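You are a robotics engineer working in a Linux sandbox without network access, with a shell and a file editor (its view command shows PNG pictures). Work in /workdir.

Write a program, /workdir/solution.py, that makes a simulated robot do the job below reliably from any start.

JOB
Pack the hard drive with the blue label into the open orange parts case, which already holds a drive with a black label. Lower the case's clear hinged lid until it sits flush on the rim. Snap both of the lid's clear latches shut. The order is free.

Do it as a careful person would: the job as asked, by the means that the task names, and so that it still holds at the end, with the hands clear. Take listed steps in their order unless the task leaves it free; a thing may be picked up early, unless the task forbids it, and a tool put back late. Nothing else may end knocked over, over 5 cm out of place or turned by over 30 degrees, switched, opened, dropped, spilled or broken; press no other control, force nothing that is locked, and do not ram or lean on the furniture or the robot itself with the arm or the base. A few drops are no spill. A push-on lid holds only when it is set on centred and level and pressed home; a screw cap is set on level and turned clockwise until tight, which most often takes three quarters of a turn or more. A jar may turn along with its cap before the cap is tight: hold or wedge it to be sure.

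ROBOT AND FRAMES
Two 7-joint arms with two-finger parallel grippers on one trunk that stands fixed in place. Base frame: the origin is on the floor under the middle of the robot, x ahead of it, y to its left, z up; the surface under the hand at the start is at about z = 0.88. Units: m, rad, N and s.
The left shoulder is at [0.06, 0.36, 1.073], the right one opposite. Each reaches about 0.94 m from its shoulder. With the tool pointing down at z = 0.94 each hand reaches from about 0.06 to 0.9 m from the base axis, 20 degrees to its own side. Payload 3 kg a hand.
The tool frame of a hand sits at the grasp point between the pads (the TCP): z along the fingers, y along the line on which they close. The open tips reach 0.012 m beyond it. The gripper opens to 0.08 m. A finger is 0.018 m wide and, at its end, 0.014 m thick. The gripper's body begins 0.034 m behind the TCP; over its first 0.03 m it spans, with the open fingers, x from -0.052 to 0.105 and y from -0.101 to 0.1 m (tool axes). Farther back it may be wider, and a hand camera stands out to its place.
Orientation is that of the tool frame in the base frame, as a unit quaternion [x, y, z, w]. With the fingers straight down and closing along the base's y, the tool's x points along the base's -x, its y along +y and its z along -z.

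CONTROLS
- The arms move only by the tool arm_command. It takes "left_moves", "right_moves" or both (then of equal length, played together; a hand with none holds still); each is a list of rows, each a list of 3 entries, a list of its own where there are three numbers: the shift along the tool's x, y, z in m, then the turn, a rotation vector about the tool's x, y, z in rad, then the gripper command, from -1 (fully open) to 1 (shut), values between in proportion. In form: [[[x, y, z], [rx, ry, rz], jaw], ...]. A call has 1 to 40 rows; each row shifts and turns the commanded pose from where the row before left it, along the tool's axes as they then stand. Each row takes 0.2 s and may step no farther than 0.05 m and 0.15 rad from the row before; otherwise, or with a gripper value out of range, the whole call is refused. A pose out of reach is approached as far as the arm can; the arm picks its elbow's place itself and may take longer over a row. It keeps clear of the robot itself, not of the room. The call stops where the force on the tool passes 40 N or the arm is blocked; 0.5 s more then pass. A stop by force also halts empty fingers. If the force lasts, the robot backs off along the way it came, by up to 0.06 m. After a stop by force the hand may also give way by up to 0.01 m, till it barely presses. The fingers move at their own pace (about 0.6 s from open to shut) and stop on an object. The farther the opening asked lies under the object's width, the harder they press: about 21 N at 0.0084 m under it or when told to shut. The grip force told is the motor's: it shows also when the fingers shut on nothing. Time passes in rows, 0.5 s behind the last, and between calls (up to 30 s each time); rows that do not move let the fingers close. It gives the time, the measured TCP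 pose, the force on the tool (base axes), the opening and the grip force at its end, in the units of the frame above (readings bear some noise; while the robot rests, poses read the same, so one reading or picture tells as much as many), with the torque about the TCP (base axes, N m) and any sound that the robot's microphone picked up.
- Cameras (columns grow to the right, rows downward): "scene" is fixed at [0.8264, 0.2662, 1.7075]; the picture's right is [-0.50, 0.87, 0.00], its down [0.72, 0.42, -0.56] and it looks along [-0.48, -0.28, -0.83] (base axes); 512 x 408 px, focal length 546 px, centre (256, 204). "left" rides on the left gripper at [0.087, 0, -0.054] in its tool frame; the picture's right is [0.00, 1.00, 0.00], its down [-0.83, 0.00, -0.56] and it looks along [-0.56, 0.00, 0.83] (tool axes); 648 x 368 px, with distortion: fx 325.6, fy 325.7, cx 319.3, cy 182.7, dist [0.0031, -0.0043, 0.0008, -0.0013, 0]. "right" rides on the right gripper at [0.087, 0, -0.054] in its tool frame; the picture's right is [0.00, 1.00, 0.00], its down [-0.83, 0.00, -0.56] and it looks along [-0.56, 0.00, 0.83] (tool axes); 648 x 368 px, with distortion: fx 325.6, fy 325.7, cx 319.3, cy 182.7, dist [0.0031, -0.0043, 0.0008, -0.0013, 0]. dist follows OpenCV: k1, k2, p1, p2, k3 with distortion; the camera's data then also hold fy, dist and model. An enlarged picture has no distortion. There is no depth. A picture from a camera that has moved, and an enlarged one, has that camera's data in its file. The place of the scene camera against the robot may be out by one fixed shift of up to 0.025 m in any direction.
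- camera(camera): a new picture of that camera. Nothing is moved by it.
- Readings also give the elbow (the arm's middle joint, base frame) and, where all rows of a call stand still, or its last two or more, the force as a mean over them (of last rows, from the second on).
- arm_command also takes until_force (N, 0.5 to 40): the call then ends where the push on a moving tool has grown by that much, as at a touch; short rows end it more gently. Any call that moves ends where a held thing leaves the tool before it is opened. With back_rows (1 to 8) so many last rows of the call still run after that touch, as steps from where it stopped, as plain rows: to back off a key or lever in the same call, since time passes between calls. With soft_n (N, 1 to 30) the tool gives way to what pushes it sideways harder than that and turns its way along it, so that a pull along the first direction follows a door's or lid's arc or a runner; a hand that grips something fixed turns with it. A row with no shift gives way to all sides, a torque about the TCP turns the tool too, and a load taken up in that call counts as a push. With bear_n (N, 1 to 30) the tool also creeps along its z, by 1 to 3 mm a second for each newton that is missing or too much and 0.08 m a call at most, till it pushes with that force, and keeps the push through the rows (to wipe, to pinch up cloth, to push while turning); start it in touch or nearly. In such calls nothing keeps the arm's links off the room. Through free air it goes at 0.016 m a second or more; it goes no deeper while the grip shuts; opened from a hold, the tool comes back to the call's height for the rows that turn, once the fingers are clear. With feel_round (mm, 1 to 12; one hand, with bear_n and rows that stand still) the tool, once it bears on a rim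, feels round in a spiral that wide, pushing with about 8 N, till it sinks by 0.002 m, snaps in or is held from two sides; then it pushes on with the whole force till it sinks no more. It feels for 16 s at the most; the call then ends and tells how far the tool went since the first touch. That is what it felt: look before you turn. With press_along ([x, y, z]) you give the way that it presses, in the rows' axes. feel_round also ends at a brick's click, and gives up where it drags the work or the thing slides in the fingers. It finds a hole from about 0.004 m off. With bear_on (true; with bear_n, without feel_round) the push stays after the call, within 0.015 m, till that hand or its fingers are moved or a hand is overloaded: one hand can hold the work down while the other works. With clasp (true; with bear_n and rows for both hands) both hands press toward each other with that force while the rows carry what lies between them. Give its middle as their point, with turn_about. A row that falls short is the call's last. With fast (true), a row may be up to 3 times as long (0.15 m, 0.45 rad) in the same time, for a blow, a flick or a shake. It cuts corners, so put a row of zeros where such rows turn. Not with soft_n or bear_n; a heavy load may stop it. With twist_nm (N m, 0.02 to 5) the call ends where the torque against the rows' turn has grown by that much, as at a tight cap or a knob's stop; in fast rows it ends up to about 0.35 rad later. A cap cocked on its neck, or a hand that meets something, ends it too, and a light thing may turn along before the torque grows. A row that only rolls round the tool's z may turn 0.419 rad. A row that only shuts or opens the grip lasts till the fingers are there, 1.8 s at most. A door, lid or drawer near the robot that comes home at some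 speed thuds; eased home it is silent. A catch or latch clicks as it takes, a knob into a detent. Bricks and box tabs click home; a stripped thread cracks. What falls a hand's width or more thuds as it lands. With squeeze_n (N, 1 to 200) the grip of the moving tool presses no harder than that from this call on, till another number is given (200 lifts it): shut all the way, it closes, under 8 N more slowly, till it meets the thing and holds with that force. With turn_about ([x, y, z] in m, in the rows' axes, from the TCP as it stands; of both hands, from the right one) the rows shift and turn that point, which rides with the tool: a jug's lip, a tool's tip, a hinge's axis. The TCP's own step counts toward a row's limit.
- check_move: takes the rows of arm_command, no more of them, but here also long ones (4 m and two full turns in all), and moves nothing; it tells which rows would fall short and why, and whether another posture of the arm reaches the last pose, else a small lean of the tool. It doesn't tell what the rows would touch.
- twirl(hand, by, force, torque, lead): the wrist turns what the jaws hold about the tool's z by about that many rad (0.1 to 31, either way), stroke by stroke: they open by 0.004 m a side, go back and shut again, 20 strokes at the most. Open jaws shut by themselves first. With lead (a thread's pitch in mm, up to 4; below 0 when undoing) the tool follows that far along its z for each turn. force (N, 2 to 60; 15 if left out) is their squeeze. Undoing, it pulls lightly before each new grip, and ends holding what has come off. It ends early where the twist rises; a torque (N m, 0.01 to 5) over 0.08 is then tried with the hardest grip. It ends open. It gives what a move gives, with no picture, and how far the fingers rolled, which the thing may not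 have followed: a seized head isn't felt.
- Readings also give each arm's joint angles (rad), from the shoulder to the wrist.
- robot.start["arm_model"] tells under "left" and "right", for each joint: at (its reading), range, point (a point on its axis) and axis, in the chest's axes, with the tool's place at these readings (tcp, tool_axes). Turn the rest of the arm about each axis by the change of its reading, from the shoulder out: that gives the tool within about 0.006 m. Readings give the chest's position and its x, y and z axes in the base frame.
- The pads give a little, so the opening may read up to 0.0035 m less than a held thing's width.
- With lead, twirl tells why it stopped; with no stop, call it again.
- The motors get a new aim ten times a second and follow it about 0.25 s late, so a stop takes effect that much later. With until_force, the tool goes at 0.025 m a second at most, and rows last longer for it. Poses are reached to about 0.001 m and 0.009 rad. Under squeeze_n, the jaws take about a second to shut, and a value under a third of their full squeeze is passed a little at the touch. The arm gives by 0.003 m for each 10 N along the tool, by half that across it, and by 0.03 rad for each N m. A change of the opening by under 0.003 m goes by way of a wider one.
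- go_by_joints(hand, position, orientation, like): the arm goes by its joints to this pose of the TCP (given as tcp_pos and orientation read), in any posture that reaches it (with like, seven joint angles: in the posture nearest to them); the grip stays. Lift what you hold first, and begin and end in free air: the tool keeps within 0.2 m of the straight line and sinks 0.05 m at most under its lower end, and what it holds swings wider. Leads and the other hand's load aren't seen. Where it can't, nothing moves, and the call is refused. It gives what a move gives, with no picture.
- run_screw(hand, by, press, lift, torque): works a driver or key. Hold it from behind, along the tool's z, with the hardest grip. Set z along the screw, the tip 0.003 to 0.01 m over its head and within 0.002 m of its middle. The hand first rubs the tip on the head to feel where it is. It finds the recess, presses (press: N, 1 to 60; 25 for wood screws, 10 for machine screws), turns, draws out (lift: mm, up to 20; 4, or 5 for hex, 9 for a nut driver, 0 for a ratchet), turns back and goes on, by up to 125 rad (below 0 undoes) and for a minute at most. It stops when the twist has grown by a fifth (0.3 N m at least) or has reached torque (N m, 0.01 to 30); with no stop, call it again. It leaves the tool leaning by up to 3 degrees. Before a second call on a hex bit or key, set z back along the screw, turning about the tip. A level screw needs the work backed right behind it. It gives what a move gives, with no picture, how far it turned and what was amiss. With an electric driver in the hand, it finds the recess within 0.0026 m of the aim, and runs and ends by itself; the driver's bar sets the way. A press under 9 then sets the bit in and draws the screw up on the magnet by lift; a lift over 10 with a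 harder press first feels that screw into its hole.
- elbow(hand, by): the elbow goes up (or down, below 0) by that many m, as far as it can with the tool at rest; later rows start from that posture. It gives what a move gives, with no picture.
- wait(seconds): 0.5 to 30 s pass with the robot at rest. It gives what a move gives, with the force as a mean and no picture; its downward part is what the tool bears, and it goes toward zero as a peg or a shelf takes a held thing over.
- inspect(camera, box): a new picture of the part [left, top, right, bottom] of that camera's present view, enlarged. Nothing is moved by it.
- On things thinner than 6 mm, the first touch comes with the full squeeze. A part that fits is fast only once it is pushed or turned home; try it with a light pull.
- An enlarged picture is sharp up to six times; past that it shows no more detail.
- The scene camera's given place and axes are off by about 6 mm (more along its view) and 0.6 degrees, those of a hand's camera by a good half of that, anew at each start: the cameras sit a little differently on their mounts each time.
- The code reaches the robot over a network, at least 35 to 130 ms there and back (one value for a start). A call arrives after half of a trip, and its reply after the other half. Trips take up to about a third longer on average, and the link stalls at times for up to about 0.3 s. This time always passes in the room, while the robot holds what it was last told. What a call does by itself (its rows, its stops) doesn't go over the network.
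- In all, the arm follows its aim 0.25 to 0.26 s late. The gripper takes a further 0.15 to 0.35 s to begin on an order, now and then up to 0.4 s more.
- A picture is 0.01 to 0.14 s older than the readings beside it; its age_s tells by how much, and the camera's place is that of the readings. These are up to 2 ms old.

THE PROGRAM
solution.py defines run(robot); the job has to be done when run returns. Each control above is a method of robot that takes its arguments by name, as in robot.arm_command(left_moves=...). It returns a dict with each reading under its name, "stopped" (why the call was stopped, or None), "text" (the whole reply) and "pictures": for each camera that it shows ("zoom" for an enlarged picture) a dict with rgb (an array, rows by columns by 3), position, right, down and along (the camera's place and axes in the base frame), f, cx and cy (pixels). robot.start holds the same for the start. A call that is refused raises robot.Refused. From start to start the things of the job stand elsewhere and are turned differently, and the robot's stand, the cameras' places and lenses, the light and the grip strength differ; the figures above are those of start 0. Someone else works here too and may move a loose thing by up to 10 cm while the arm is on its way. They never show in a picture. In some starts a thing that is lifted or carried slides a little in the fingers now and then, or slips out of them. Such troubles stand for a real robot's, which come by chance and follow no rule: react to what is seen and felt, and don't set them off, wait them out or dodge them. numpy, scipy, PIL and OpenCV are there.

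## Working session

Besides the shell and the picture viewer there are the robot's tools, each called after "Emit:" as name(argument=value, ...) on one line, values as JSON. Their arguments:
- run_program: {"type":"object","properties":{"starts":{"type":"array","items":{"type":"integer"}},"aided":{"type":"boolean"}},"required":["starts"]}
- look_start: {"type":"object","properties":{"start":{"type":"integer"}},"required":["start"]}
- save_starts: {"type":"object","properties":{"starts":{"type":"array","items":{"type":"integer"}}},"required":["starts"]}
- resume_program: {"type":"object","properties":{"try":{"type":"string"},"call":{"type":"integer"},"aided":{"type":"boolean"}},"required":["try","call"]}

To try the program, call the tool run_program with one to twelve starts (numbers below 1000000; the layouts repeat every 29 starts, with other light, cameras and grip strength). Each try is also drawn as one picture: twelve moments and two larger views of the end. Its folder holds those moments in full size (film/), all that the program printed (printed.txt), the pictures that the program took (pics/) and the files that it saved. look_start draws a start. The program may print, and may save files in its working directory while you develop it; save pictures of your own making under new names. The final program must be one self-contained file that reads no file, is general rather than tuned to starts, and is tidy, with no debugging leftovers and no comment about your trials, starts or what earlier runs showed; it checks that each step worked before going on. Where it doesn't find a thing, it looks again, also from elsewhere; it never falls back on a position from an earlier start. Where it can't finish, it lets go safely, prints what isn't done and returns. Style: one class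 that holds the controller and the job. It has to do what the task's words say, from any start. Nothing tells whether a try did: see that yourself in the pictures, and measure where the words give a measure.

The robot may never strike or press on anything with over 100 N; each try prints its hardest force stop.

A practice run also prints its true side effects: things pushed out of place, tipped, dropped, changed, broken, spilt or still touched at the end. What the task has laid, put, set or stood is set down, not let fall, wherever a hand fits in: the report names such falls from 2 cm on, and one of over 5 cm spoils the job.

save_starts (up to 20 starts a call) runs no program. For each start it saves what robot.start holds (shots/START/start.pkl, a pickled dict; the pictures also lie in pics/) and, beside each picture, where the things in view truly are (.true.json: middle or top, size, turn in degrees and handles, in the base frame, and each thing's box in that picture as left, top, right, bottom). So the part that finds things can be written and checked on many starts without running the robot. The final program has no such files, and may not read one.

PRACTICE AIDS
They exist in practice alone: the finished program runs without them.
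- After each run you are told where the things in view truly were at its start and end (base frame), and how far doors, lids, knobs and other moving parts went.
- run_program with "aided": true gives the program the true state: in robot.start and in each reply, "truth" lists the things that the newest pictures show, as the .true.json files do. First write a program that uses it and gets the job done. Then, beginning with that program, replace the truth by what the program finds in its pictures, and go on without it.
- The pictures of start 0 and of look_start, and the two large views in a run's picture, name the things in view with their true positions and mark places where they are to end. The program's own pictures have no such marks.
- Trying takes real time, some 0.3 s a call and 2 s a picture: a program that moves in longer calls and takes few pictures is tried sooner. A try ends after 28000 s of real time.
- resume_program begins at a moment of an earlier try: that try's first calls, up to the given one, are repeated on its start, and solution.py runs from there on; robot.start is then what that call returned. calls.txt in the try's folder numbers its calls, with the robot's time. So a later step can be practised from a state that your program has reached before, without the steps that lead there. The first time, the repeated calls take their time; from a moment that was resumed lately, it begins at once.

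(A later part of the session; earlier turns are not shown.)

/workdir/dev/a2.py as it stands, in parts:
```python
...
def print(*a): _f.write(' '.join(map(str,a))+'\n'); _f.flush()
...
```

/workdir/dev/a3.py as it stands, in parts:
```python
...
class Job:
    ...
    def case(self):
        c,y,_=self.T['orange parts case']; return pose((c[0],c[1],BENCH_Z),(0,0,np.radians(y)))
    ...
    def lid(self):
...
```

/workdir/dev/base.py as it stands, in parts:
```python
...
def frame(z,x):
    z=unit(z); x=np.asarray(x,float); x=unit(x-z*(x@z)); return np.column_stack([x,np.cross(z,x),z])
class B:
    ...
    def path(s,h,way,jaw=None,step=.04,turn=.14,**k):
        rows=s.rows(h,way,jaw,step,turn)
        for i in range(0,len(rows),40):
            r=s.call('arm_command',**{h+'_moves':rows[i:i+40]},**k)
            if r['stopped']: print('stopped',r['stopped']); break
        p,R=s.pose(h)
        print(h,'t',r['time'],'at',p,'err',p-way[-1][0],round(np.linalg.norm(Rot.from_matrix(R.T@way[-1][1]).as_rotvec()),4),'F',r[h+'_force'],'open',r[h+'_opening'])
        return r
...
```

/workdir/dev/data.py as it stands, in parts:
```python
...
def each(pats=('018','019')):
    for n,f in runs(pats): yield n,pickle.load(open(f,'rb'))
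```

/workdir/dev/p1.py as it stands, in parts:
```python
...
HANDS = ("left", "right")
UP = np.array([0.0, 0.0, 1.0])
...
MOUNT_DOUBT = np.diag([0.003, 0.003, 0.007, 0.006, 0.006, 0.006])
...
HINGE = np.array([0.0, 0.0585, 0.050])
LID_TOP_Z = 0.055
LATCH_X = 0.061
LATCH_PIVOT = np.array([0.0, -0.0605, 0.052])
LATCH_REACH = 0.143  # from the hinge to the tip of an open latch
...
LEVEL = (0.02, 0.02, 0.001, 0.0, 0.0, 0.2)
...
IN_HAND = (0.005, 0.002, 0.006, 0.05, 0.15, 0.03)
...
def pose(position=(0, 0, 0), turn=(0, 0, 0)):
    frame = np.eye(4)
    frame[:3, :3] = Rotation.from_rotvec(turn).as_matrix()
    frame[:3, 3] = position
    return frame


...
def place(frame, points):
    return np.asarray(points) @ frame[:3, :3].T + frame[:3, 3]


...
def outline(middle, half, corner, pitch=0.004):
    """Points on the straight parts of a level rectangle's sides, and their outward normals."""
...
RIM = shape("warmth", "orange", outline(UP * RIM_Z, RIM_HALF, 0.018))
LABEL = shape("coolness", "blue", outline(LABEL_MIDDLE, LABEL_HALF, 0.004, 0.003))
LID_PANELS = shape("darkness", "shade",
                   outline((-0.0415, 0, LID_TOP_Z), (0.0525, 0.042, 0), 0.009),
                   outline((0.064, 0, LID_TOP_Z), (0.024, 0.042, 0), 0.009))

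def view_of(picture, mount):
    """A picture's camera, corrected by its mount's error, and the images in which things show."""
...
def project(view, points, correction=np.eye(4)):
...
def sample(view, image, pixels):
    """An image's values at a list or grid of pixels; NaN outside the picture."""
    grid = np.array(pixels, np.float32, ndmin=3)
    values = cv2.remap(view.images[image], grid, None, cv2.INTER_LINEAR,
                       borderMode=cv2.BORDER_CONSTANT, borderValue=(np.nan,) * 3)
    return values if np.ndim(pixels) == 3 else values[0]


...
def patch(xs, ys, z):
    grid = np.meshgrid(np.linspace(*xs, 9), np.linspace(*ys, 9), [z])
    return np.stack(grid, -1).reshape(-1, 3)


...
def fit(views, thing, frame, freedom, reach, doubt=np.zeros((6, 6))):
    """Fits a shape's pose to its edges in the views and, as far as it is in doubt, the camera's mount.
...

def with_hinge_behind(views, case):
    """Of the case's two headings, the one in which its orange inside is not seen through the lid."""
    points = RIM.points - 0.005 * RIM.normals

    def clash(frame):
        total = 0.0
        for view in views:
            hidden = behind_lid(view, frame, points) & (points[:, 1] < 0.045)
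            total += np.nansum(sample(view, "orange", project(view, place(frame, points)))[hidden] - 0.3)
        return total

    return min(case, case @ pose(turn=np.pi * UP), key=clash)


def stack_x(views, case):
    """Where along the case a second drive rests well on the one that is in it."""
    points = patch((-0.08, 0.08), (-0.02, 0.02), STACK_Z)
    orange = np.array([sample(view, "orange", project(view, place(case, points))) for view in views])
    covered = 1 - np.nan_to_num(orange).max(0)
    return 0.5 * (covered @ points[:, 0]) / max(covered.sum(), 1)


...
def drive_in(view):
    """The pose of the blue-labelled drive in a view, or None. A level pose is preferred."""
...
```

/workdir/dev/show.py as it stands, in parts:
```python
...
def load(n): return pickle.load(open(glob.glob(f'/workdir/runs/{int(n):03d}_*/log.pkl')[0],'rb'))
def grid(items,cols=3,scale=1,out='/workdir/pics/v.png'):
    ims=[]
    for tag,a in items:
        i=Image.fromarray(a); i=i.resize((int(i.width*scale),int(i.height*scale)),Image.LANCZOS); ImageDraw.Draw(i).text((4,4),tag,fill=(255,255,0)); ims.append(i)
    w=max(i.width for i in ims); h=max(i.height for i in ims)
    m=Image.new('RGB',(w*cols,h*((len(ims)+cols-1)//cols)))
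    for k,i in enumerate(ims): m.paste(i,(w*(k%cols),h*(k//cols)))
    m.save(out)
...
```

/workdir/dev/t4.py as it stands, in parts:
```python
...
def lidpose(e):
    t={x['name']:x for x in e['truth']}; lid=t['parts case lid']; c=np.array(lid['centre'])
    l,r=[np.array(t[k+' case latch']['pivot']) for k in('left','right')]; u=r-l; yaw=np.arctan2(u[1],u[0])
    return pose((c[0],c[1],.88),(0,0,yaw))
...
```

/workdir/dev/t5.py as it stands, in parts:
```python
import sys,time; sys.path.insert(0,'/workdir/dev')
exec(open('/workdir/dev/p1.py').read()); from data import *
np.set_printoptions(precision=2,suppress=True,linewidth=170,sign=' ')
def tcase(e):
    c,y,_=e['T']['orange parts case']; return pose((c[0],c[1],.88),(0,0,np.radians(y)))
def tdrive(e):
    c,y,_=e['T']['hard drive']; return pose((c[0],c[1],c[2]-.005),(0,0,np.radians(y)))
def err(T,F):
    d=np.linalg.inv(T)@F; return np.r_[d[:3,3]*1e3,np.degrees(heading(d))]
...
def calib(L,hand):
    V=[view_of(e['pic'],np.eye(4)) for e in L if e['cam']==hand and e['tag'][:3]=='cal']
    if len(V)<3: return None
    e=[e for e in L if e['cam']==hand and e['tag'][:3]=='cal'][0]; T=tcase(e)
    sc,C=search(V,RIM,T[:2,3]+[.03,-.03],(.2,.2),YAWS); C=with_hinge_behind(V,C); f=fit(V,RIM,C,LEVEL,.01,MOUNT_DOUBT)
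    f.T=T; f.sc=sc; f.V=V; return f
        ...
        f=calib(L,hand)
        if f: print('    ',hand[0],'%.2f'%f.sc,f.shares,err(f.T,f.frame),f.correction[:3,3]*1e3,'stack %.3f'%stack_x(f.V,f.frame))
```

```bash
cd /workdir; cat > dev/t6.py <<'E'
import sys; sys.path.insert(0,'/workdir/dev')
from t5 import *; from show import grid
it=[]
for name,L in each():
    for hand in HANDS:
        if (name[9:],hand) in (('6','right'),('15','left'),('25','left')):
            for e in L:
                if e['cam']==hand and e['tag'][:3]=='cal': it.append((name+e['tag'],e['pic']['rgb']))
grid(it,4,.7)
E
python dev/t6.py
```

```text
(no output)
```

View /workdir/pics/v.png

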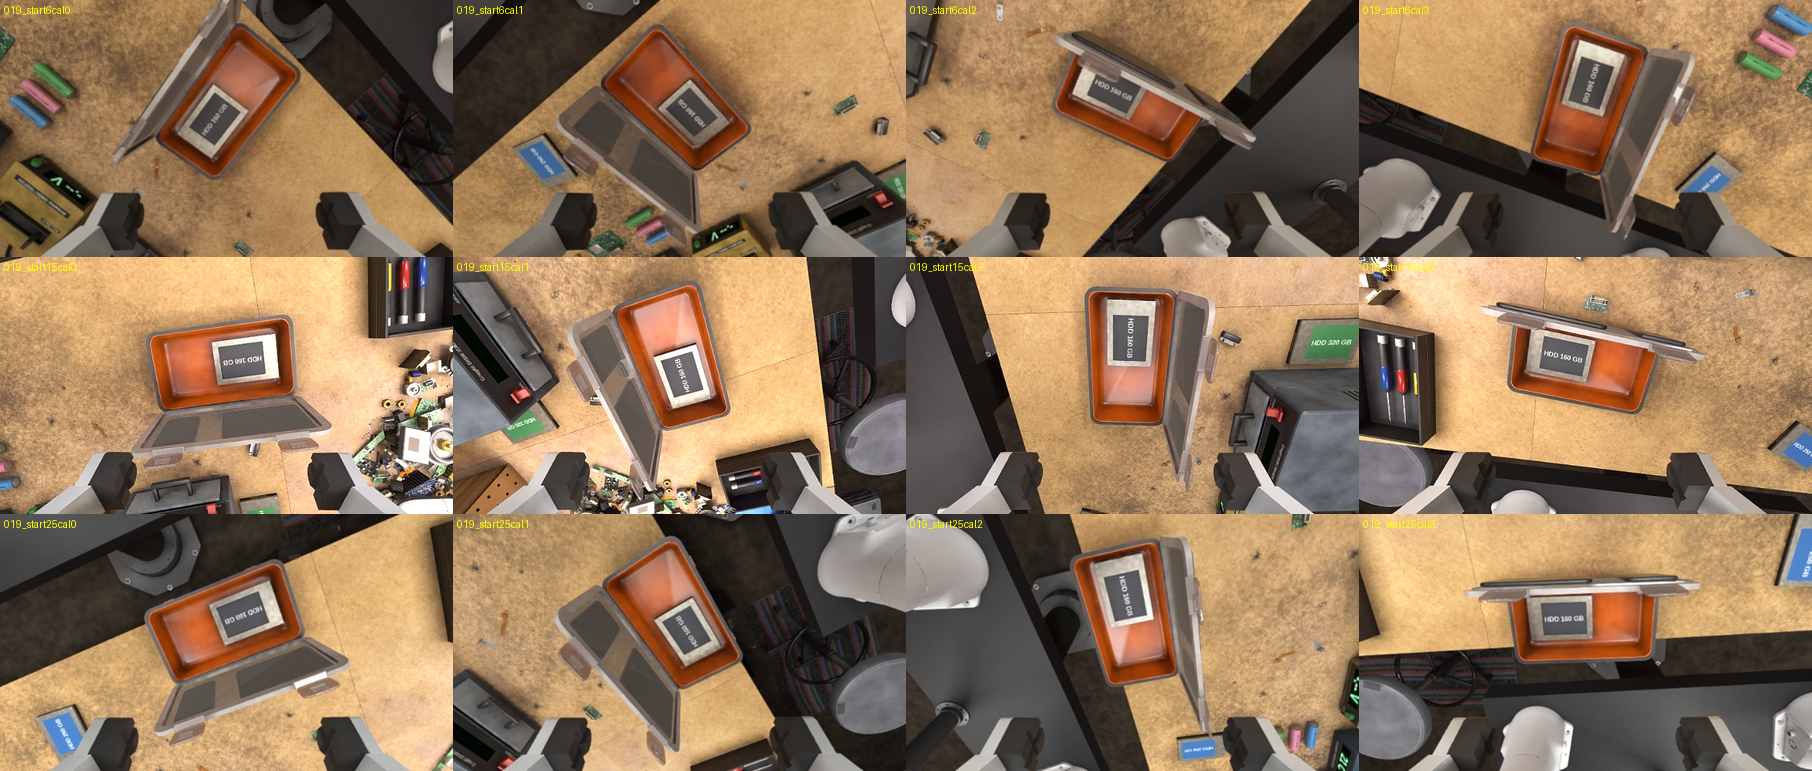

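```bash
cd /workdir; cat > dev/t6.py <<'E'
import sys; sys.path.insert(0,'/workdir/dev')
from t5 import *; from show import grid
import json,glob
def lid_frame(case,deg): return case@pose(HINGE,(-np.radians(deg),0,0))@pose(-HINGE)
def spread(V,C):
    pts=np.vstack([patch((-.085,.0),(-.034,.034),LID_TOP_Z),patch((.048,.08),(-.034,.034),LID_TOP_Z)])
    P=place(lid_frame(C,92),pts)
    c=np.vstack([sample(v,'rgb',project(v,P)) for v in V]); c=c[np.isfinite(c).all(1)]
    return np.abs(c-np.median(c,0)).mean(), c.mean()
for name,L in each():
    for hand in HANDS:
        f=calib(L,hand)
        if f:
            A=f.frame if abs(err(f.T,f.frame)[3])<90 else f.frame@pose(turn=np.pi*UP); B=A@pose(turn=np.pi*UP)
            print(name[9:],hand[0],np.r_[spread(f.V,A),spread(f.V,B)].round(),[fit(f.V,LID_PANELS,lid_frame(X,92),(.002,.002,.004,.03,.0,.0),.005,MOUNT_DOUBT).shares for X in(A,B)])
s=set()
for fn in glob.glob('shots/*/pics/*scene.true.json')+glob.glob('shots/*/*scene.true.json'):
    for x in json.load(open(fn)):
        if isinstance(x,dict) and x.get('name')=='parts case lid': s.add((x.get('now'),))
print(s)
E
python dev/t6.py; ls shots/0 shots/0/pics
```

```text
1 r [ 13.  84.  47.  95.] [array([ 0.77,  0.7 ,  0.26,  0.73]), array([ 0.21,  0.09,  0.12,  0.08])]
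2 r [  16.  105.   29.  180.] [array([ 0.65,  0.72,  0.9 ,  0.63]), array([ 0.2 ,  0.14,  0.06,  0.12])]
4 r [  18.   72.   18.  130.] [array([ 0.37,  0.52,  0.62,  0.3 ]), array([ 0.13,  0.16,  0.1 ,  0.07])]
5 l [  24.   99.   16.  141.] [array([ 0.42,  0.45,  0.39,  0.56]), array([ 0.12,  0.15,  0.12,  0.31])]
5 r [  13.   68.   25.  125.] [array([ 0.32,  0.36,  0.6 ,  0.46]), array([ 0.16,  0.16,  0.37,  0.08])]
6 r [  13.   74.   25.  113.] [array([ 0.36,  0.72,  0.36,  0.47]), array([ 0.13,  0.52,  0.09,  0.06])]
7 l [  15.   69.   26.  135.] [array([ 0.4 ,  0.66,  0.36,  0.41]), array([ 0.08,  0.11,  0.23,  0.14])]
7 r [  26.   86.   19.  126.] [array([ 0.3 ,  0.3 ,  0.56,  0.26]), array([ 0.12,  0.09,  0.06,  0.17])]
8 r [  15.   93.   19.  170.] [array([ 0.84,  0.27,  0.21,  0.59]), array([ 0.09,  0.12,  0.02,  0.27])]
9 r [  15.   82.   30.  116.] [array([ 0.18,  0.65,  0.66,  0.36]), array([ 0.19,  0.29,  0.1 ,  0.12])]
11 r [  15.   96.   26.  153.] [array([ 0.84,  0.82,  0.58,  0.23]), array([ 0.16,  0.12,  0.43,  0.07])]
15 l [   8.   89.   15.  176.] [array([ 0.69,  0.8 ,  0.58,  0.29]), array([ 0.16,  0.07,  0.09,  0.09])]
16 r [  10.   97.   28.  139.] [array([ 0.68,  0.41,  0.62,  0.4 ]), array([ 0.22,  0.1 ,  0.32,  0.14])]
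22 l [  12.   93.   19.  143.] [array([ 0.23,  0.76,  0.52,  0.66]), array([ 0.16,  0.14,  0.17,  0.17])]
22 r [  32.  112.   23.  128.] [array([ 0.66,  0.5 ,  0.74,  0.16]), array([ 0.12,  0.11,  0.34,  0.15])]
25 l [ 12.  83.  16.  35.] [array([ 0.67,  0.78,  0.27,  0.52]), array([ 0.35,  0.34,  0.1 ,  0.05])]
25 r [ 13.  91.  26.  48.] [array([ 0.66,  0.63,  0.24,  0.64]), array([ 0.32,  0.07,  0.23,  0.4 ])]
set()
shots/0:
pics
start.pkl

shots/0/pics:
000_left.json
000_left.png
000_left.true.json
000_right.json
000_right.png
000_right.true.json
000_scene.json
000_scene.png
000_scene.true.json
```

```bash
cd /workdir; cat > dev/t7.py <<'E'
import sys; sys.path.insert(0,'/workdir/dev')
from t5 import *; from show import grid
def lidpose(e):
    t={x['name']:x for x in e['truth']}; lid=t['parts case lid']; c=np.array(lid['centre'])
    l,r=[np.array(t[k+' case latch']['pivot']) for k in('left','right')]; u=r-l; yaw=np.arctan2(u[1],u[0])
    return pose((c[0],c[1],.88),(0,0,yaw))
if __name__=='__main__':
  acc=[];it=[]
  for name,L in each():
    F={h:calib(L,h) for h in HANDS}
    for e in L:
        if e['tag'] in('closed',):
            f=F[e['cam']]; v=view_of(e['pic'],f.correction); C=lidpose(e)
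            gx,gy=np.meshgrid(np.arange(-.12,.12,.0005),np.arange(.08,-.10,-.0005)); G=np.stack([gx,gy,gx*0+.055],-1)
            top=np.nan_to_num(sample(v,'rgb',project(v,place(C,G)))); acc.append(top); it.append((name,top.astype(np.uint8)))
            g=fit([v],LID_PANELS,f.frame if abs(err(f.T,f.frame)[3])<90 else f.frame@pose(turn=np.pi*UP),LEVEL,.008)
            print(name[9:],g.shares,err(C,g.frame),err(C,f.frame),err(C,tcase(e)))
  m=np.mean(acc,0); grid(it[:5]+[('mean',m.astype(np.uint8))],3,1.3)
  g=m[...,1]
  xs=np.arange(-.12,.12,.0005); ys=np.arange(.08,-.10,-.0005)
  p=np.gradient(g[100:220].mean(0)); print([(round(xs[i]*1e3,1),round(p[i],1)) for i in range(1,len(p)-1) if abs(p[i])>1 and abs(p[i])>=max(abs(p[i-1]),abs(p[i+1]))])
  for a,b in((80,220),(340,390)):
    p=np.gradient(g[:,a:b].mean(1)); print([(round(ys[i]*1e3,1),round(p[i],1)) for i in range(1,len(p)-1) if abs(p[i])>1 and abs(p[i])>=max(abs(p[i-1]),abs(p[i+1]))])
E
python dev/t7.py | sed 's/np.float[0-9]*//g'
```

```text
1 [ 0.99] [ 0.15 -0.53  0.19  0.58] [ 0.69 -4.06  0.11 -0.5 ] [-0.    0.    0.    0.35]
2 [ 0.96] [ 1.55  0.76 -0.05  0.36] [ 1.12 -0.97 -0.1   0.81] [ 0.    0.    0.    0.67]
4 [ 0.95] [-0.18  1.15 -0.39  0.41] [-0.45 -1.48 -0.09  1.25] [ 0.29 -0.96  0.    0.65]
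5 [ 1.] [ 0.08  0.03  0.89 -0.16] [ 0.57 -2.25 -0.12 -0.73] [ 0.   0.   0.   0.2]
6 [ 1.] [-0.35 -0.48  0.54  0.16] [ -0.03  -2.81   0.31 179.23] [-0.26 -1.98  0.   -0.53]
7 [ 0.99] [ 1.13 -0.04  0.82 -0.17] [ 1.   -1.64  0.1   0.08] [ 0.    0.    0.    0.68]
9 [ 1.] [-2.48 -0.62  0.04  0.26] [-0.68 -3.73 -0.11 -0.76] [ 0.    0.    0.    0.14]
11 [ 0.98] [ 0.46 -0.02 -0.11  0.21] [ 0.91 -3.12 -0.38  0.28] [ 0.    0.    0.   -0.41]
16 [ 1.] [-0.1   1.71 -0.01  0.03] [ 0.28 -0.37 -0.57 -0.49] [ 0.   -0.    0.    0.19]
22 [ 1.] [-0.63  1.64  1.88  0.58] [-1.15 -0.51  1.42  0.83] [ 0.    0.    0.    0.28]
25 [ 0.98] [ 0.41  1.46  0.72 -0.21] [ 1.11 -0.66  0.21 -0.77] [-0.    0.    0.    0.41]
[((-103.0), (10.6)), ((-94.0), (-13.6)), ((-91.0), (2.3)), ((8.0), (-1.4)), ((11.0), (13.1)), ((40.0), (-13.1)), ((43.0), (3.5)), ((84.0), (-1.0)), ((89.0), (11.5)), ((97.5), (4.1)), ((103.5), (-8.3))]
[((59.5), (9.6)), ((54.0), (-2.6)), ((43.0), (-12.5)), ((38.5), (1.3)), ((-38.5), (-1.5)), ((-41.5), (14.8)), ((-50.0), (1.3)), ((-53.0), (3.1)), ((-58.5), (-12.9)), ((-62.5), (1.8)), ((-84.5), (-1.7)), ((-87.0), (-1.0))]
[((58.5), (9.0)), ((55.0), (-2.0)), ((42.5), (-9.9)), ((39.5), (1.4)), ((-38.5), (-1.8)), ((-42.0), (9.6)), ((-52.5), (4.7)), ((-58.5), (-9.6)), ((-61.5), (4.2)), ((-85.0), (-2.4))]
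```

View /workdir/pics/v.png

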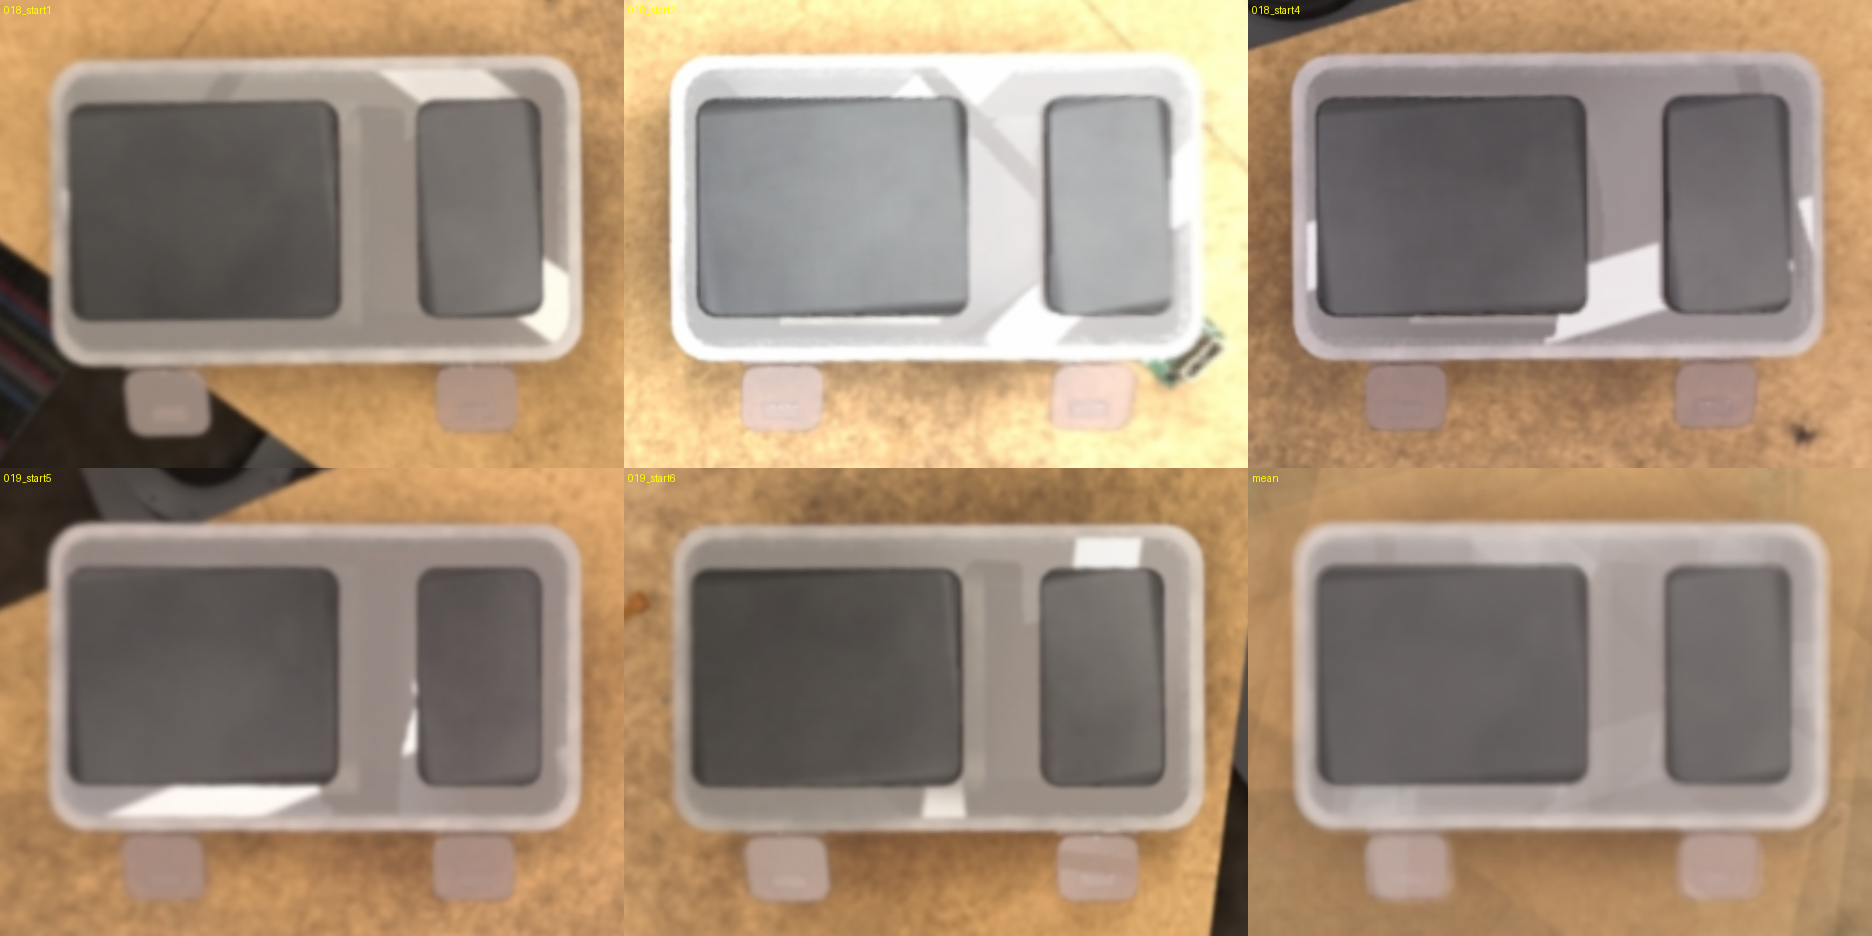

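```bash
cd /workdir; python - <<'E'
s=open('dev/p1.py').read()
a=s.index('def with_hinge_behind'); b=s.index('def stack_x')
s=s[:a]+'''def lid_at(case, angle):
    return case @ pose(HINGE, (-angle, 0, 0)) @ pose(-HINGE)


def open_lid_shows(views, case):
    """How well the panels of an open lid show along the back of the case, from 0 to 1."""
    freedom = (0.002, 0.002, 0.004, 0.05, 0.0, 0.0)
    return fit(views, LID_PANELS, lid_at(case, LID_OPEN), freedom, 0.005, MOUNT_DOUBT).shares.mean()


'''+s[b:]
s=s.replace('''LID_TOP_Z = 0.055
''','''LID_TOP_Z = 0.055
LID_OPEN = np.radians(92)
''')
s=s.replace("outline((0.064, 0, LID_TOP_Z), (0.024, 0.042, 0), 0.009))","outline((0.0645, 0, LID_TOP_Z), (0.0245, 0.042, 0), 0.009))")
open('dev/p1.py','w').write(s)
s=open('dev/t5.py').read()
s=s.replace("C=with_hinge_behind(V,C); f=fit(V,RIM,C,LEVEL,.01,MOUNT_DOUBT)","C=fit(V,RIM,C,LEVEL,.01,MOUNT_DOUBT).frame; o=[C,C@pose(turn=np.pi*UP)]; sh=[open_lid_shows(V,x) for x in o]; f=fit(V,RIM,o[int(np.argmax(sh))],LEVEL,.003,MOUNT_DOUBT); f.sh=np.array(sh)")
s=s.replace("'stack %.3f'%stack_x(f.V,f.frame))","'stack %.3f'%stack_x(f.V,f.frame),f.sh)")
open('dev/t5.py','w').write(s)
E
python dev/t5.py | grep -v survey
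cat > dev/t8.py <<'E'
import sys; sys.path.insert(0,'/workdir/dev')
from t5 import *; from show import grid
from t7 import lidpose
for name,L in each():
    F={h:calib(L,h) for h in HANDS}; print(name); V=[]; 
    for e in L:
        f=F.get(e['cam'])
        if f is None: continue
        v=view_of(e['pic'],f.correction); t=e['tag']
        if t=='drive_high': V=[]; D=drive_in(v); 
        if t in('drive_high','drive_mid','drive_low','drive_at') and D is not None:
            V.append(v); g=fit(V,LABEL,D,LEVEL,.006,f.doubt); D=g.frame; G=g
            print('  ',t,g.shares,err(tdrive(e),D),g.correction[:3,3]*1e3)
        if t=='gripped': held=np.linalg.inv(e['tool'])@D
        if t in('gripped','over2'):
            v=view_of(e['pic'],f.correction@G.correction)
            g=fit([v],LABEL,e['tool']@held,IN_HAND,.006)
            c=np.array(e['T']['hard drive'][0]); print('  ',t,g.shares,(place(g.frame,(0,0,.005))-c)@e['tool'][:3,:3]*1e3,'tilt',e['T']['hard drive'][2],round(np.degrees(np.arccos(g.frame[2,2])),1), fit([v],RIM,f.frame,LEVEL,.004).shares if t=='over2' else '')
        if t in('placed','lost','again'):
            d=drive_in(v); r=fit([v],RIM,f.frame,LEVEL,.008); print('  ',t,None if d is None else err(tdrive(e),d),r.shares,err(tcase(e),r.frame))
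E
python dev/t8.py
```

```text
     r 0.80 [ 1.  1.  1.  1.] [ 0.82 -0.45  0.28  0.15] [-1.87 -1.34  1.44] stack -0.020 [ 0.12  0.63]
     r 0.60 [ 1.  1.  1.  1.] [ 1.16  0.44 -0.2   0.14] [ 2.82 -0.55 -2.36] stack -0.013 [ 0.7   0.12]
     r 0.84 [ 1.  1.  1.  1.] [-1.02  0.46 -0.15  0.59] [ 0.11  0.6  -3.56] stack -0.020 [ 0.41  0.11]
     l 0.66 [ 1.    1.    1.    0.87] [ 0.71 -0.   -0.19  0.07] [-2.5  -0.14  4.19] stack -0.020 [ 0.45  0.12]
     r 0.79 [ 1.  1.  1.  1.] [ 0.49 -1.19  0.25 -0.08] [-0.76  0.86  5.93] stack -0.020 [ 0.42  0.19]
     r 0.70 [ 1.  1.  1.  1.] [ 0.23 -0.85  0.46 -0.21] [-2.52  1.68  1.06] stack -0.020 [ 0.21  0.47]
     l 0.80 [ 1.    1.    0.86  1.  ] [ 0.85 -0.25  0.16 -0.6 ] [ 0.09  0.03 -2.16] stack -0.019 [ 0.42  0.13]
     r 0.98 [ 1.  1.  1.  1.] [ 0.81 -1.18  0.08 -0.13] [ 0.03  0.71  3.93] stack -0.020 [ 0.28  0.14]
     r 0.86 [ 1.  1.  1.  1.] [ 1.09  0.18 -0.17  0.61] [-0.24 -1.31  4.18] stack -0.020 [ 0.46  0.12]
     r 0.69 [ 1.  1.  1.  1.] [-1.03 -0.6  -0.21  0.09] [ 2.56  0.06 -2.9 ] stack -0.018 [ 0.16  0.46]
     r 0.66 [ 1.  1.  1.  1.] [ 0.96 -1.12 -0.73 -0.31] [ 1.82  1.99  1.26] stack -0.019 [ 0.62  0.19]
     l 0.91 [ 1.  1.  1.  1.] [-1.28  0.06 -0.12  0.36] [ 1.29 -0.33  0.7 ] stack -0.020 [ 0.09  0.58]
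     r 0.90 [ 1.  1.  1.  1.] [ 0.5   0.61 -0.93  0.31] [ 0.98  0.92 -0.69] stack -0.020 [ 0.48  0.2 ]
     l 0.64 [ 1.  1.  1.  1.] [-1.23 -0.14 -0.9   0.33] [-3.27 -1.39 -1.31] stack -0.017 [ 0.54  0.13]
     r 0.60 [ 1.  1.  1.  1.] [-1.01  0.51  2.4   0.55] [-2.2  -1.32  7.79] stack -0.020 [ 0.51  0.2 ]
     l 0.81 [ 1.  1.  1.  1.] [ 0.43  0.38  0.68  0.64] [-1.36 -1.86  4.33] stack -0.020 [ 0.2   0.53]
     r 0.52 [ 1.    0.87  1.    1.  ] [ 1.08  0.35  0.34 -0.18] [ 1.28 -2.83 -2.06] stack -0.020 [ 0.25  0.54]
018_start1
   drive_high [ 1.] [-0.75  0.9  -0.38 -0.13] [-0.01  0.07 -0.31]
   drive_mid [ 1.  1.] [-0.85  0.87 -0.52 -0.19] [-0.77 -0.39 -0.43]
   drive_low [ 1.  1.  1.] [-0.78  0.92 -0.53 -0.22] [-1.04 -0.78 -1.03]
   drive_at [ 1.  1.  1.  1.] [-0.79  0.91 -0.5  -0.19] [-0.99 -0.77 -1.13]
   gripped [ 1.] [-1.01 -0.67  0.83] tilt 0 0.1 
   over2 [ 1.] [-0.88 -1.49  0.26] tilt 1 0.5 [ 0.48]
   placed [ -5.26   0.36 -12.81  -0.04] [ 0.82] [ 1.08 -0.14  0.26  0.15]
018_start2
   drive_high [ 1.] [ 0.93  0.39 -0.23 -0.19] [-0.01  0.07 -0.22]
   drive_mid [ 1.  1.] [ 1.04  0.39 -0.46 -0.21] [-0.23  0.23 -0.48]
   drive_low [ 1.    1.    0.03] [-49.93 -26.34  -0.62   0.8 ] [-0.22  0.13 -0.38]
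   again [ 1.1   0.18 -0.1  -0.06] [ 0.4] [ 3.2   1.2  -0.19  0.36]
   drive_high [ 1.] [ 1.27  0.28 -0.25  0.15] [ 0.01  0.06 -0.23]
   drive_mid [ 1.  1.] [ 1.44  0.29 -0.68  0.07] [-0.08  0.64 -0.67]
   drive_low [ 1.  1.  1.] [ 1.4   0.32 -0.79  0.07] [ 0.13  0.43 -0.16]
   drive_at [ 1.  1.  1.  1.] [ 1.45  0.33 -0.84  0.05] [ 0.17  0.52 -0.2 ]
   gripped [ 1.] [-1.27  0.8   1.11] tilt 0 0.1 
   over2 [ 1.] [-0.55 -0.85  0.22] tilt 0 0.4 [ 0.43]
   placed [  3.81  -0.12 -12.77   0.22] [ 0.87] [ 1.03  0.58 -0.28  0.21]
018_start4
   drive_high [ 1.] [-0.96  0.73 -0.21  0.5 ] [ 0.02  0.01 -0.16]
   drive_mid [ 1.  1.] [-0.9   0.74 -0.45  0.51] [ 0.05 -0.8  -0.67]
   drive_low [ 1.  1.  0.] [-46.71 -38.24  -0.63  -1.49] [ 0.03 -0.9  -0.61]
   again [-1.12  1.3  -0.04 -0.34] [ 0.83] [-2.8   1.07 -0.32  0.51]
   drive_high [ 1.] [-0.51  0.71 -0.2  -0.35] [ 0.02  0.03 -0.14]
   drive_mid [ 1.  1.] [-0.51  0.68 -0.25 -0.33] [ 0.75 -1.06 -0.54]
   drive_low [ 1.  1.  1.] [-0.17  0.69 -0.81 -0.32] [ 0.8  -0.66 -0.87]
   drive_at [ 1.  1.  1.  1.] [-0.15  0.69 -1.12 -0.36] [ 0.77 -1.02 -0.53]
   gripped [ 1.] [ 0.4   1.52  1.14] tilt 0 0.1 
   over2 [ 1.] [-0.88  0.31  0.95] tilt 0 0.2 [ 0.48]
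   placed [  3.47   1.81 -12.78  -0.13] [ 0.93] [-1.01  0.2   0.    0.22]
019_start5
   drive_high [ 1.] [ 0.6  -1.01 -0.32 -0.02] [ 0.03  0.07 -0.29]
   drive_mid [ 1.  1.] [ 0.68 -0.99 -0.62 -0.07] [-0.49  0.52 -0.39]
   drive_low [ 1.  1.  1.] [ 0.75 -0.92 -0.82 -0.04] [ 0.16  0.44 -0.33]
   drive_at [ 1.  1.  1.  1.] [ 0.76 -0.92 -0.85 -0.03] [ 0.18  0.44 -0.29]
   gripped [ 1.] [-0.81 -0.59  1.17] tilt 0 0.1 
   over2 [ 1.] [ 0.6  -0.52  0.87] tilt 0 0.2 [ 0.41]
   placed [  2.5    0.46 -12.78  -0.31] [ 0.92] [ 0.4  -0.69  0.27 -0.12]
019_start6
   drive_high [ 1.] [ 0.34 -0.44 -0.24  0.66] [-0.01  0.06 -0.16]
   drive_mid [ 1.  1.] [ 0.28 -0.44 -0.37  0.63] [-0.08 -0.45 -0.36]
   drive_low [ 1.  1.  1.] [ 0.24 -0.4  -0.47  0.6 ] [-0.27 -0.48 -0.49]
   drive_at [ 1.  1.  1.  1.] [ 0.19 -0.41 -0.46  0.64] [-0.19 -0.3  -0.7 ]
   gripped [ 1.] [ 0.08 -0.    0.39] tilt 0 0.1 
   lost [ 0.35 -0.04 -0.08 -0.09] [ 0.] [ 0.23 -0.85  0.46 -0.21]
   drive_high [ 1.] [ 0.39 -0.21 -0.28 -0.14] [-0.01  0.06 -0.19]
   drive_mid [ 1.  1.] [ 0.34 -0.19 -0.48 -0.25] [ 0.24 -0.1  -0.35]
   drive_low [ 1.  1.  1.] [ 0.54 -0.14 -0.15 -0.27] [-0.03 -0.6  -0.39]
   drive_at [ 1.  1.  1.  1.] [ 0.42 -0.15 -0.13 -0.36] [-0.1  -0.16 -0.96]
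   gripped [ 1.] [ 0.36 -0.18  0.2 ] tilt 0 0.0 
   over2 [ 1.] [ 0.03 -0.45 -0.02] tilt 2 1.5 [ 0.5]
   placed [ -1.35  -0.93 -12.81   0.19] [ 1.] [ 0.12 -1.18  0.55 -0.12]
019_start7
   drive_high [ 1.] [-0.05 -1.68 -0.2   0.12] [-0.    0.02 -0.11]
   drive_mid [ 1.  1.] [ 0.06 -1.68 -0.71  0.09] [-0.64  0.23 -0.52]
   drive_low [ 1.  1.  1.] [ 0.05 -1.66 -0.88  0.08] [-0.5  -0.18 -0.58]
   drive_at [ 1.  1.  1.  1.] [ 0.24 -1.67 -1.11  0.14] [-0.45 -0.07 -0.89]
   gripped [ 1.] [-0.32 -2.1   0.84] tilt 0 0.1 
   over2 [ 1.] [ 0.97 -1.1   0.85] tilt 0 0.4 [ 0.46]
   placed [  1.67  -0.85 -12.74   0.01] [ 1.] [ 0.9  -1.34  0.   -0.2 ]
019_start8
   drive_high [ 1.] [-0.94  0.32 -0.2   0.91] [-0.    0.07 -0.15]
   drive_mid [ 1.  1.] [-0.95  0.31 -0.02  0.88] [-0.36 -1.13 -0.2 ]
   drive_low [ 1.  1.  1.] [-1.16  0.32 -0.3   0.86] [-0.43 -0.7  -0.6 ]
   drive_at [ 1.  1.  1.  1.] [-1.18  0.32 -0.45  0.82] [-0.44 -0.83 -0.58]
   gripped [ 1.] [-1.05 -0.66  0.71] tilt 0 0.1 
   lost None [ 0.73] [ 0.84  1.48 -0.2   0.72]
019_start9
   drive_high [ 1.] [-1.31 -0.62 -0.35  0.4 ] [ 0.01  0.07 -0.27]
   drive_mid [ 1.  1.] [-1.35 -0.6  -0.33  0.37] [-0.27 -1.97 -0.64]
   drive_low [ 1.  1.  1.] [-1.42 -0.57 -0.54  0.38] [-0.4  -2.04 -1.24]
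   drive_at [ 1.  1.  1.  1.] [-1.45 -0.56 -0.66  0.34] [-0.42 -2.12 -1.26]
   gripped [ 1.] [-2.12  0.97  1.21] tilt 0 0.1 
   over2 [ 1.] [-0.15  1.08  0.71] tilt 0 0.4 [ 0.48]
   placed [ 1.38 -1.39  0.34  0.52] [ 0.88] [-1.47 -1.37 -0.02  0.31]
019_start11
   drive_high [ 1.] [-0.28 -1.73 -0.26  0.66] [-0.    0.08 -0.22]
   drive_mid [ 1.  1.] [-0.21 -1.73 -0.21  0.62] [-0.55 -1.38 -0.67]
   drive_low [ 1.  1.  1.] [ 0.36 -1.73 -0.95  0.66] [-0.35 -0.18 -1.22]
   drive_at [ 1.  1.  1.  1.] [ 0.45 -1.71 -1.26  0.6 ] [-0.4  -0.29 -0.85]
   gripped [ 1.] [-0.11 -1.14  1.51] tilt 0 0.2 
   over2 [ 0.97] [ 0.82 -1.94  1.04] tilt 0 0.5 [ 0.42]
   placed [  0.72   0.01 -12.78   0.54] [ 1.] [ 1.15 -1.38 -0.63  0.14]
019_start15
   drive_high [ 1.] [-1.23  0.07 -0.23  0.14] [ 0.01  0.01 -0.15]
   drive_mid [ 1.  1.] [-1.14  0.06 -0.38  0.09] [ 0.11 -0.51 -0.38]
   drive_low [ 1.  1.  1.] [-0.87  0.05 -0.82  0.02] [-0.22 -0.31 -0.7 ]
   drive_at [ 1.  1.  1.  1.] [-0.83  0.02 -1.08  0.06] [-0.22 -0.57 -0.55]
   gripped [ 1.] [ 0.97 -0.37  1.08] tilt 0 0.1 
   over2 [ 1.] [-0.38  1.36  0.94] tilt 1 0.8 [ 0.49]
   placed [  2.84   2.1  -12.75   0.06] [ 1.] [-1.31 -0.57 -0.14  0.24]
019_start16
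   drive_high [ 1.] [ 0.47 -0.51 -0.24  0.03] [-0.    0.02 -0.19]
   drive_mid [ 1.  1.] [ 0.47 -0.51 -0.32 -0.07] [ 0.19 -0.97 -0.51]
   drive_low [ 1.  1.  0.] [-48.28  -7.22  -0.42  -0.07] [ 0.19 -0.95 -0.51]
   again [-0.27 -0.01 -0.09  0.22] [ 0.77] [-0.23  0.41 -0.67  0.36]
   drive_high [ 1.] [ 0.19  0.07 -0.28  0.17] [ 0.    0.02 -0.24]
   drive_mid [ 1.  1.] [ 0.27  0.07 -0.38  0.16] [ 0.69 -0.8  -0.48]
   drive_low [ 1.  1.  1.] [ 0.47  0.07 -0.68  0.13] [ 0.63 -0.72 -0.83]
   drive_at [ 1.  1.  1.  1.] [ 0.49  0.1  -0.83 -0.06] [ 0.44 -0.87 -0.67]
   gripped [ 1.] [-0.71 -0.03  0.87] tilt 0 0.0 
   over2 [ 1.] [-0.91  0.    0.81] tilt 0 0.3 [ 0.39]
   placed [  2.47   0.47 -12.77   0.39] [ 0.89] [ 0.63 -0.27 -0.74  0.48]
019_start22
   drive_high [ 1.] [-1.22 -0.41 -0.3   0.64] [ 0.02  0.09 -0.22]
   drive_mid [ 1.  1.] [-1.35 -0.42 -0.96  0.55] [-0.2   1.12 -0.77]
   drive_low [ 1.  1.  1.] [-1.27 -0.39 -1.07  0.52] [-0.21  0.53 -0.31]
   drive_at [ 1.  1.  1.  1.] [-1.26 -0.39 -1.23  0.51] [-0.19  0.32 -0.53]
   gripped [ 1.] [-1.45 -0.14  1.76] tilt 0 0.2 
   lost [ 0.13  0.46 -0.15 -0.01] [ 0.] [-1.23 -0.14 -0.9   0.33]
   drive_high [ 1.] [ 0.97  1.01  0.08  0.29] [-0.   -0.05  0.06]
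   drive_mid [ 1.  1.] [ 0.63  1.02  1.22  0.27] [ 0.07 -2.43  1.03]
   drive_low [ 1.  1.  1.] [ 0.57  0.86  1.9   0.15] [-1.33 -1.78  0.57]
   drive_at [ 1.    1.    0.74  0.98] [ 0.61  0.89  2.3   0.47] [-0.55 -1.22 -0.06]
   gripped [ 0.98] [-0.32  1.26 -2.26] tilt 0 0.0 
   over2 [ 0.98] [-1.06  0.63 -2.7 ] tilt 0 0.3 [ 0.39]
   placed [  3.9    3.33 -12.63   0.23] [ 1.] [-2.26  0.38  2.76  0.47]
019_start25
   drive_high [ 1.] [-0.9   0.35 -0.18 -0.43] [ 0.01  0.05 -0.11]
   drive_mid [ 1.  1.] [-0.92  0.32 -0.19 -0.36] [-0.48  0.03  0.01]
   drive_low [ 1.  1.  1.] [-0.99  0.37 -0.28 -0.36] [-0.86  0.12 -0.01]
   drive_at [ 1.  1.  1.  1.] [-1.    0.36 -0.33 -0.37] [-0.87  0.1  -0.17]
   gripped [ 1.] [-1.1  -0.17  0.7 ] tilt 0 0.0 
   over2 [ 1.] [-0.97 -0.23  0.52] tilt 0 0.1 [ 0.4]
   placed [ -3.4   -0.79 -12.75  -0.05] [ 0.9] [ 0.56  0.05  0.63  0.34]
```

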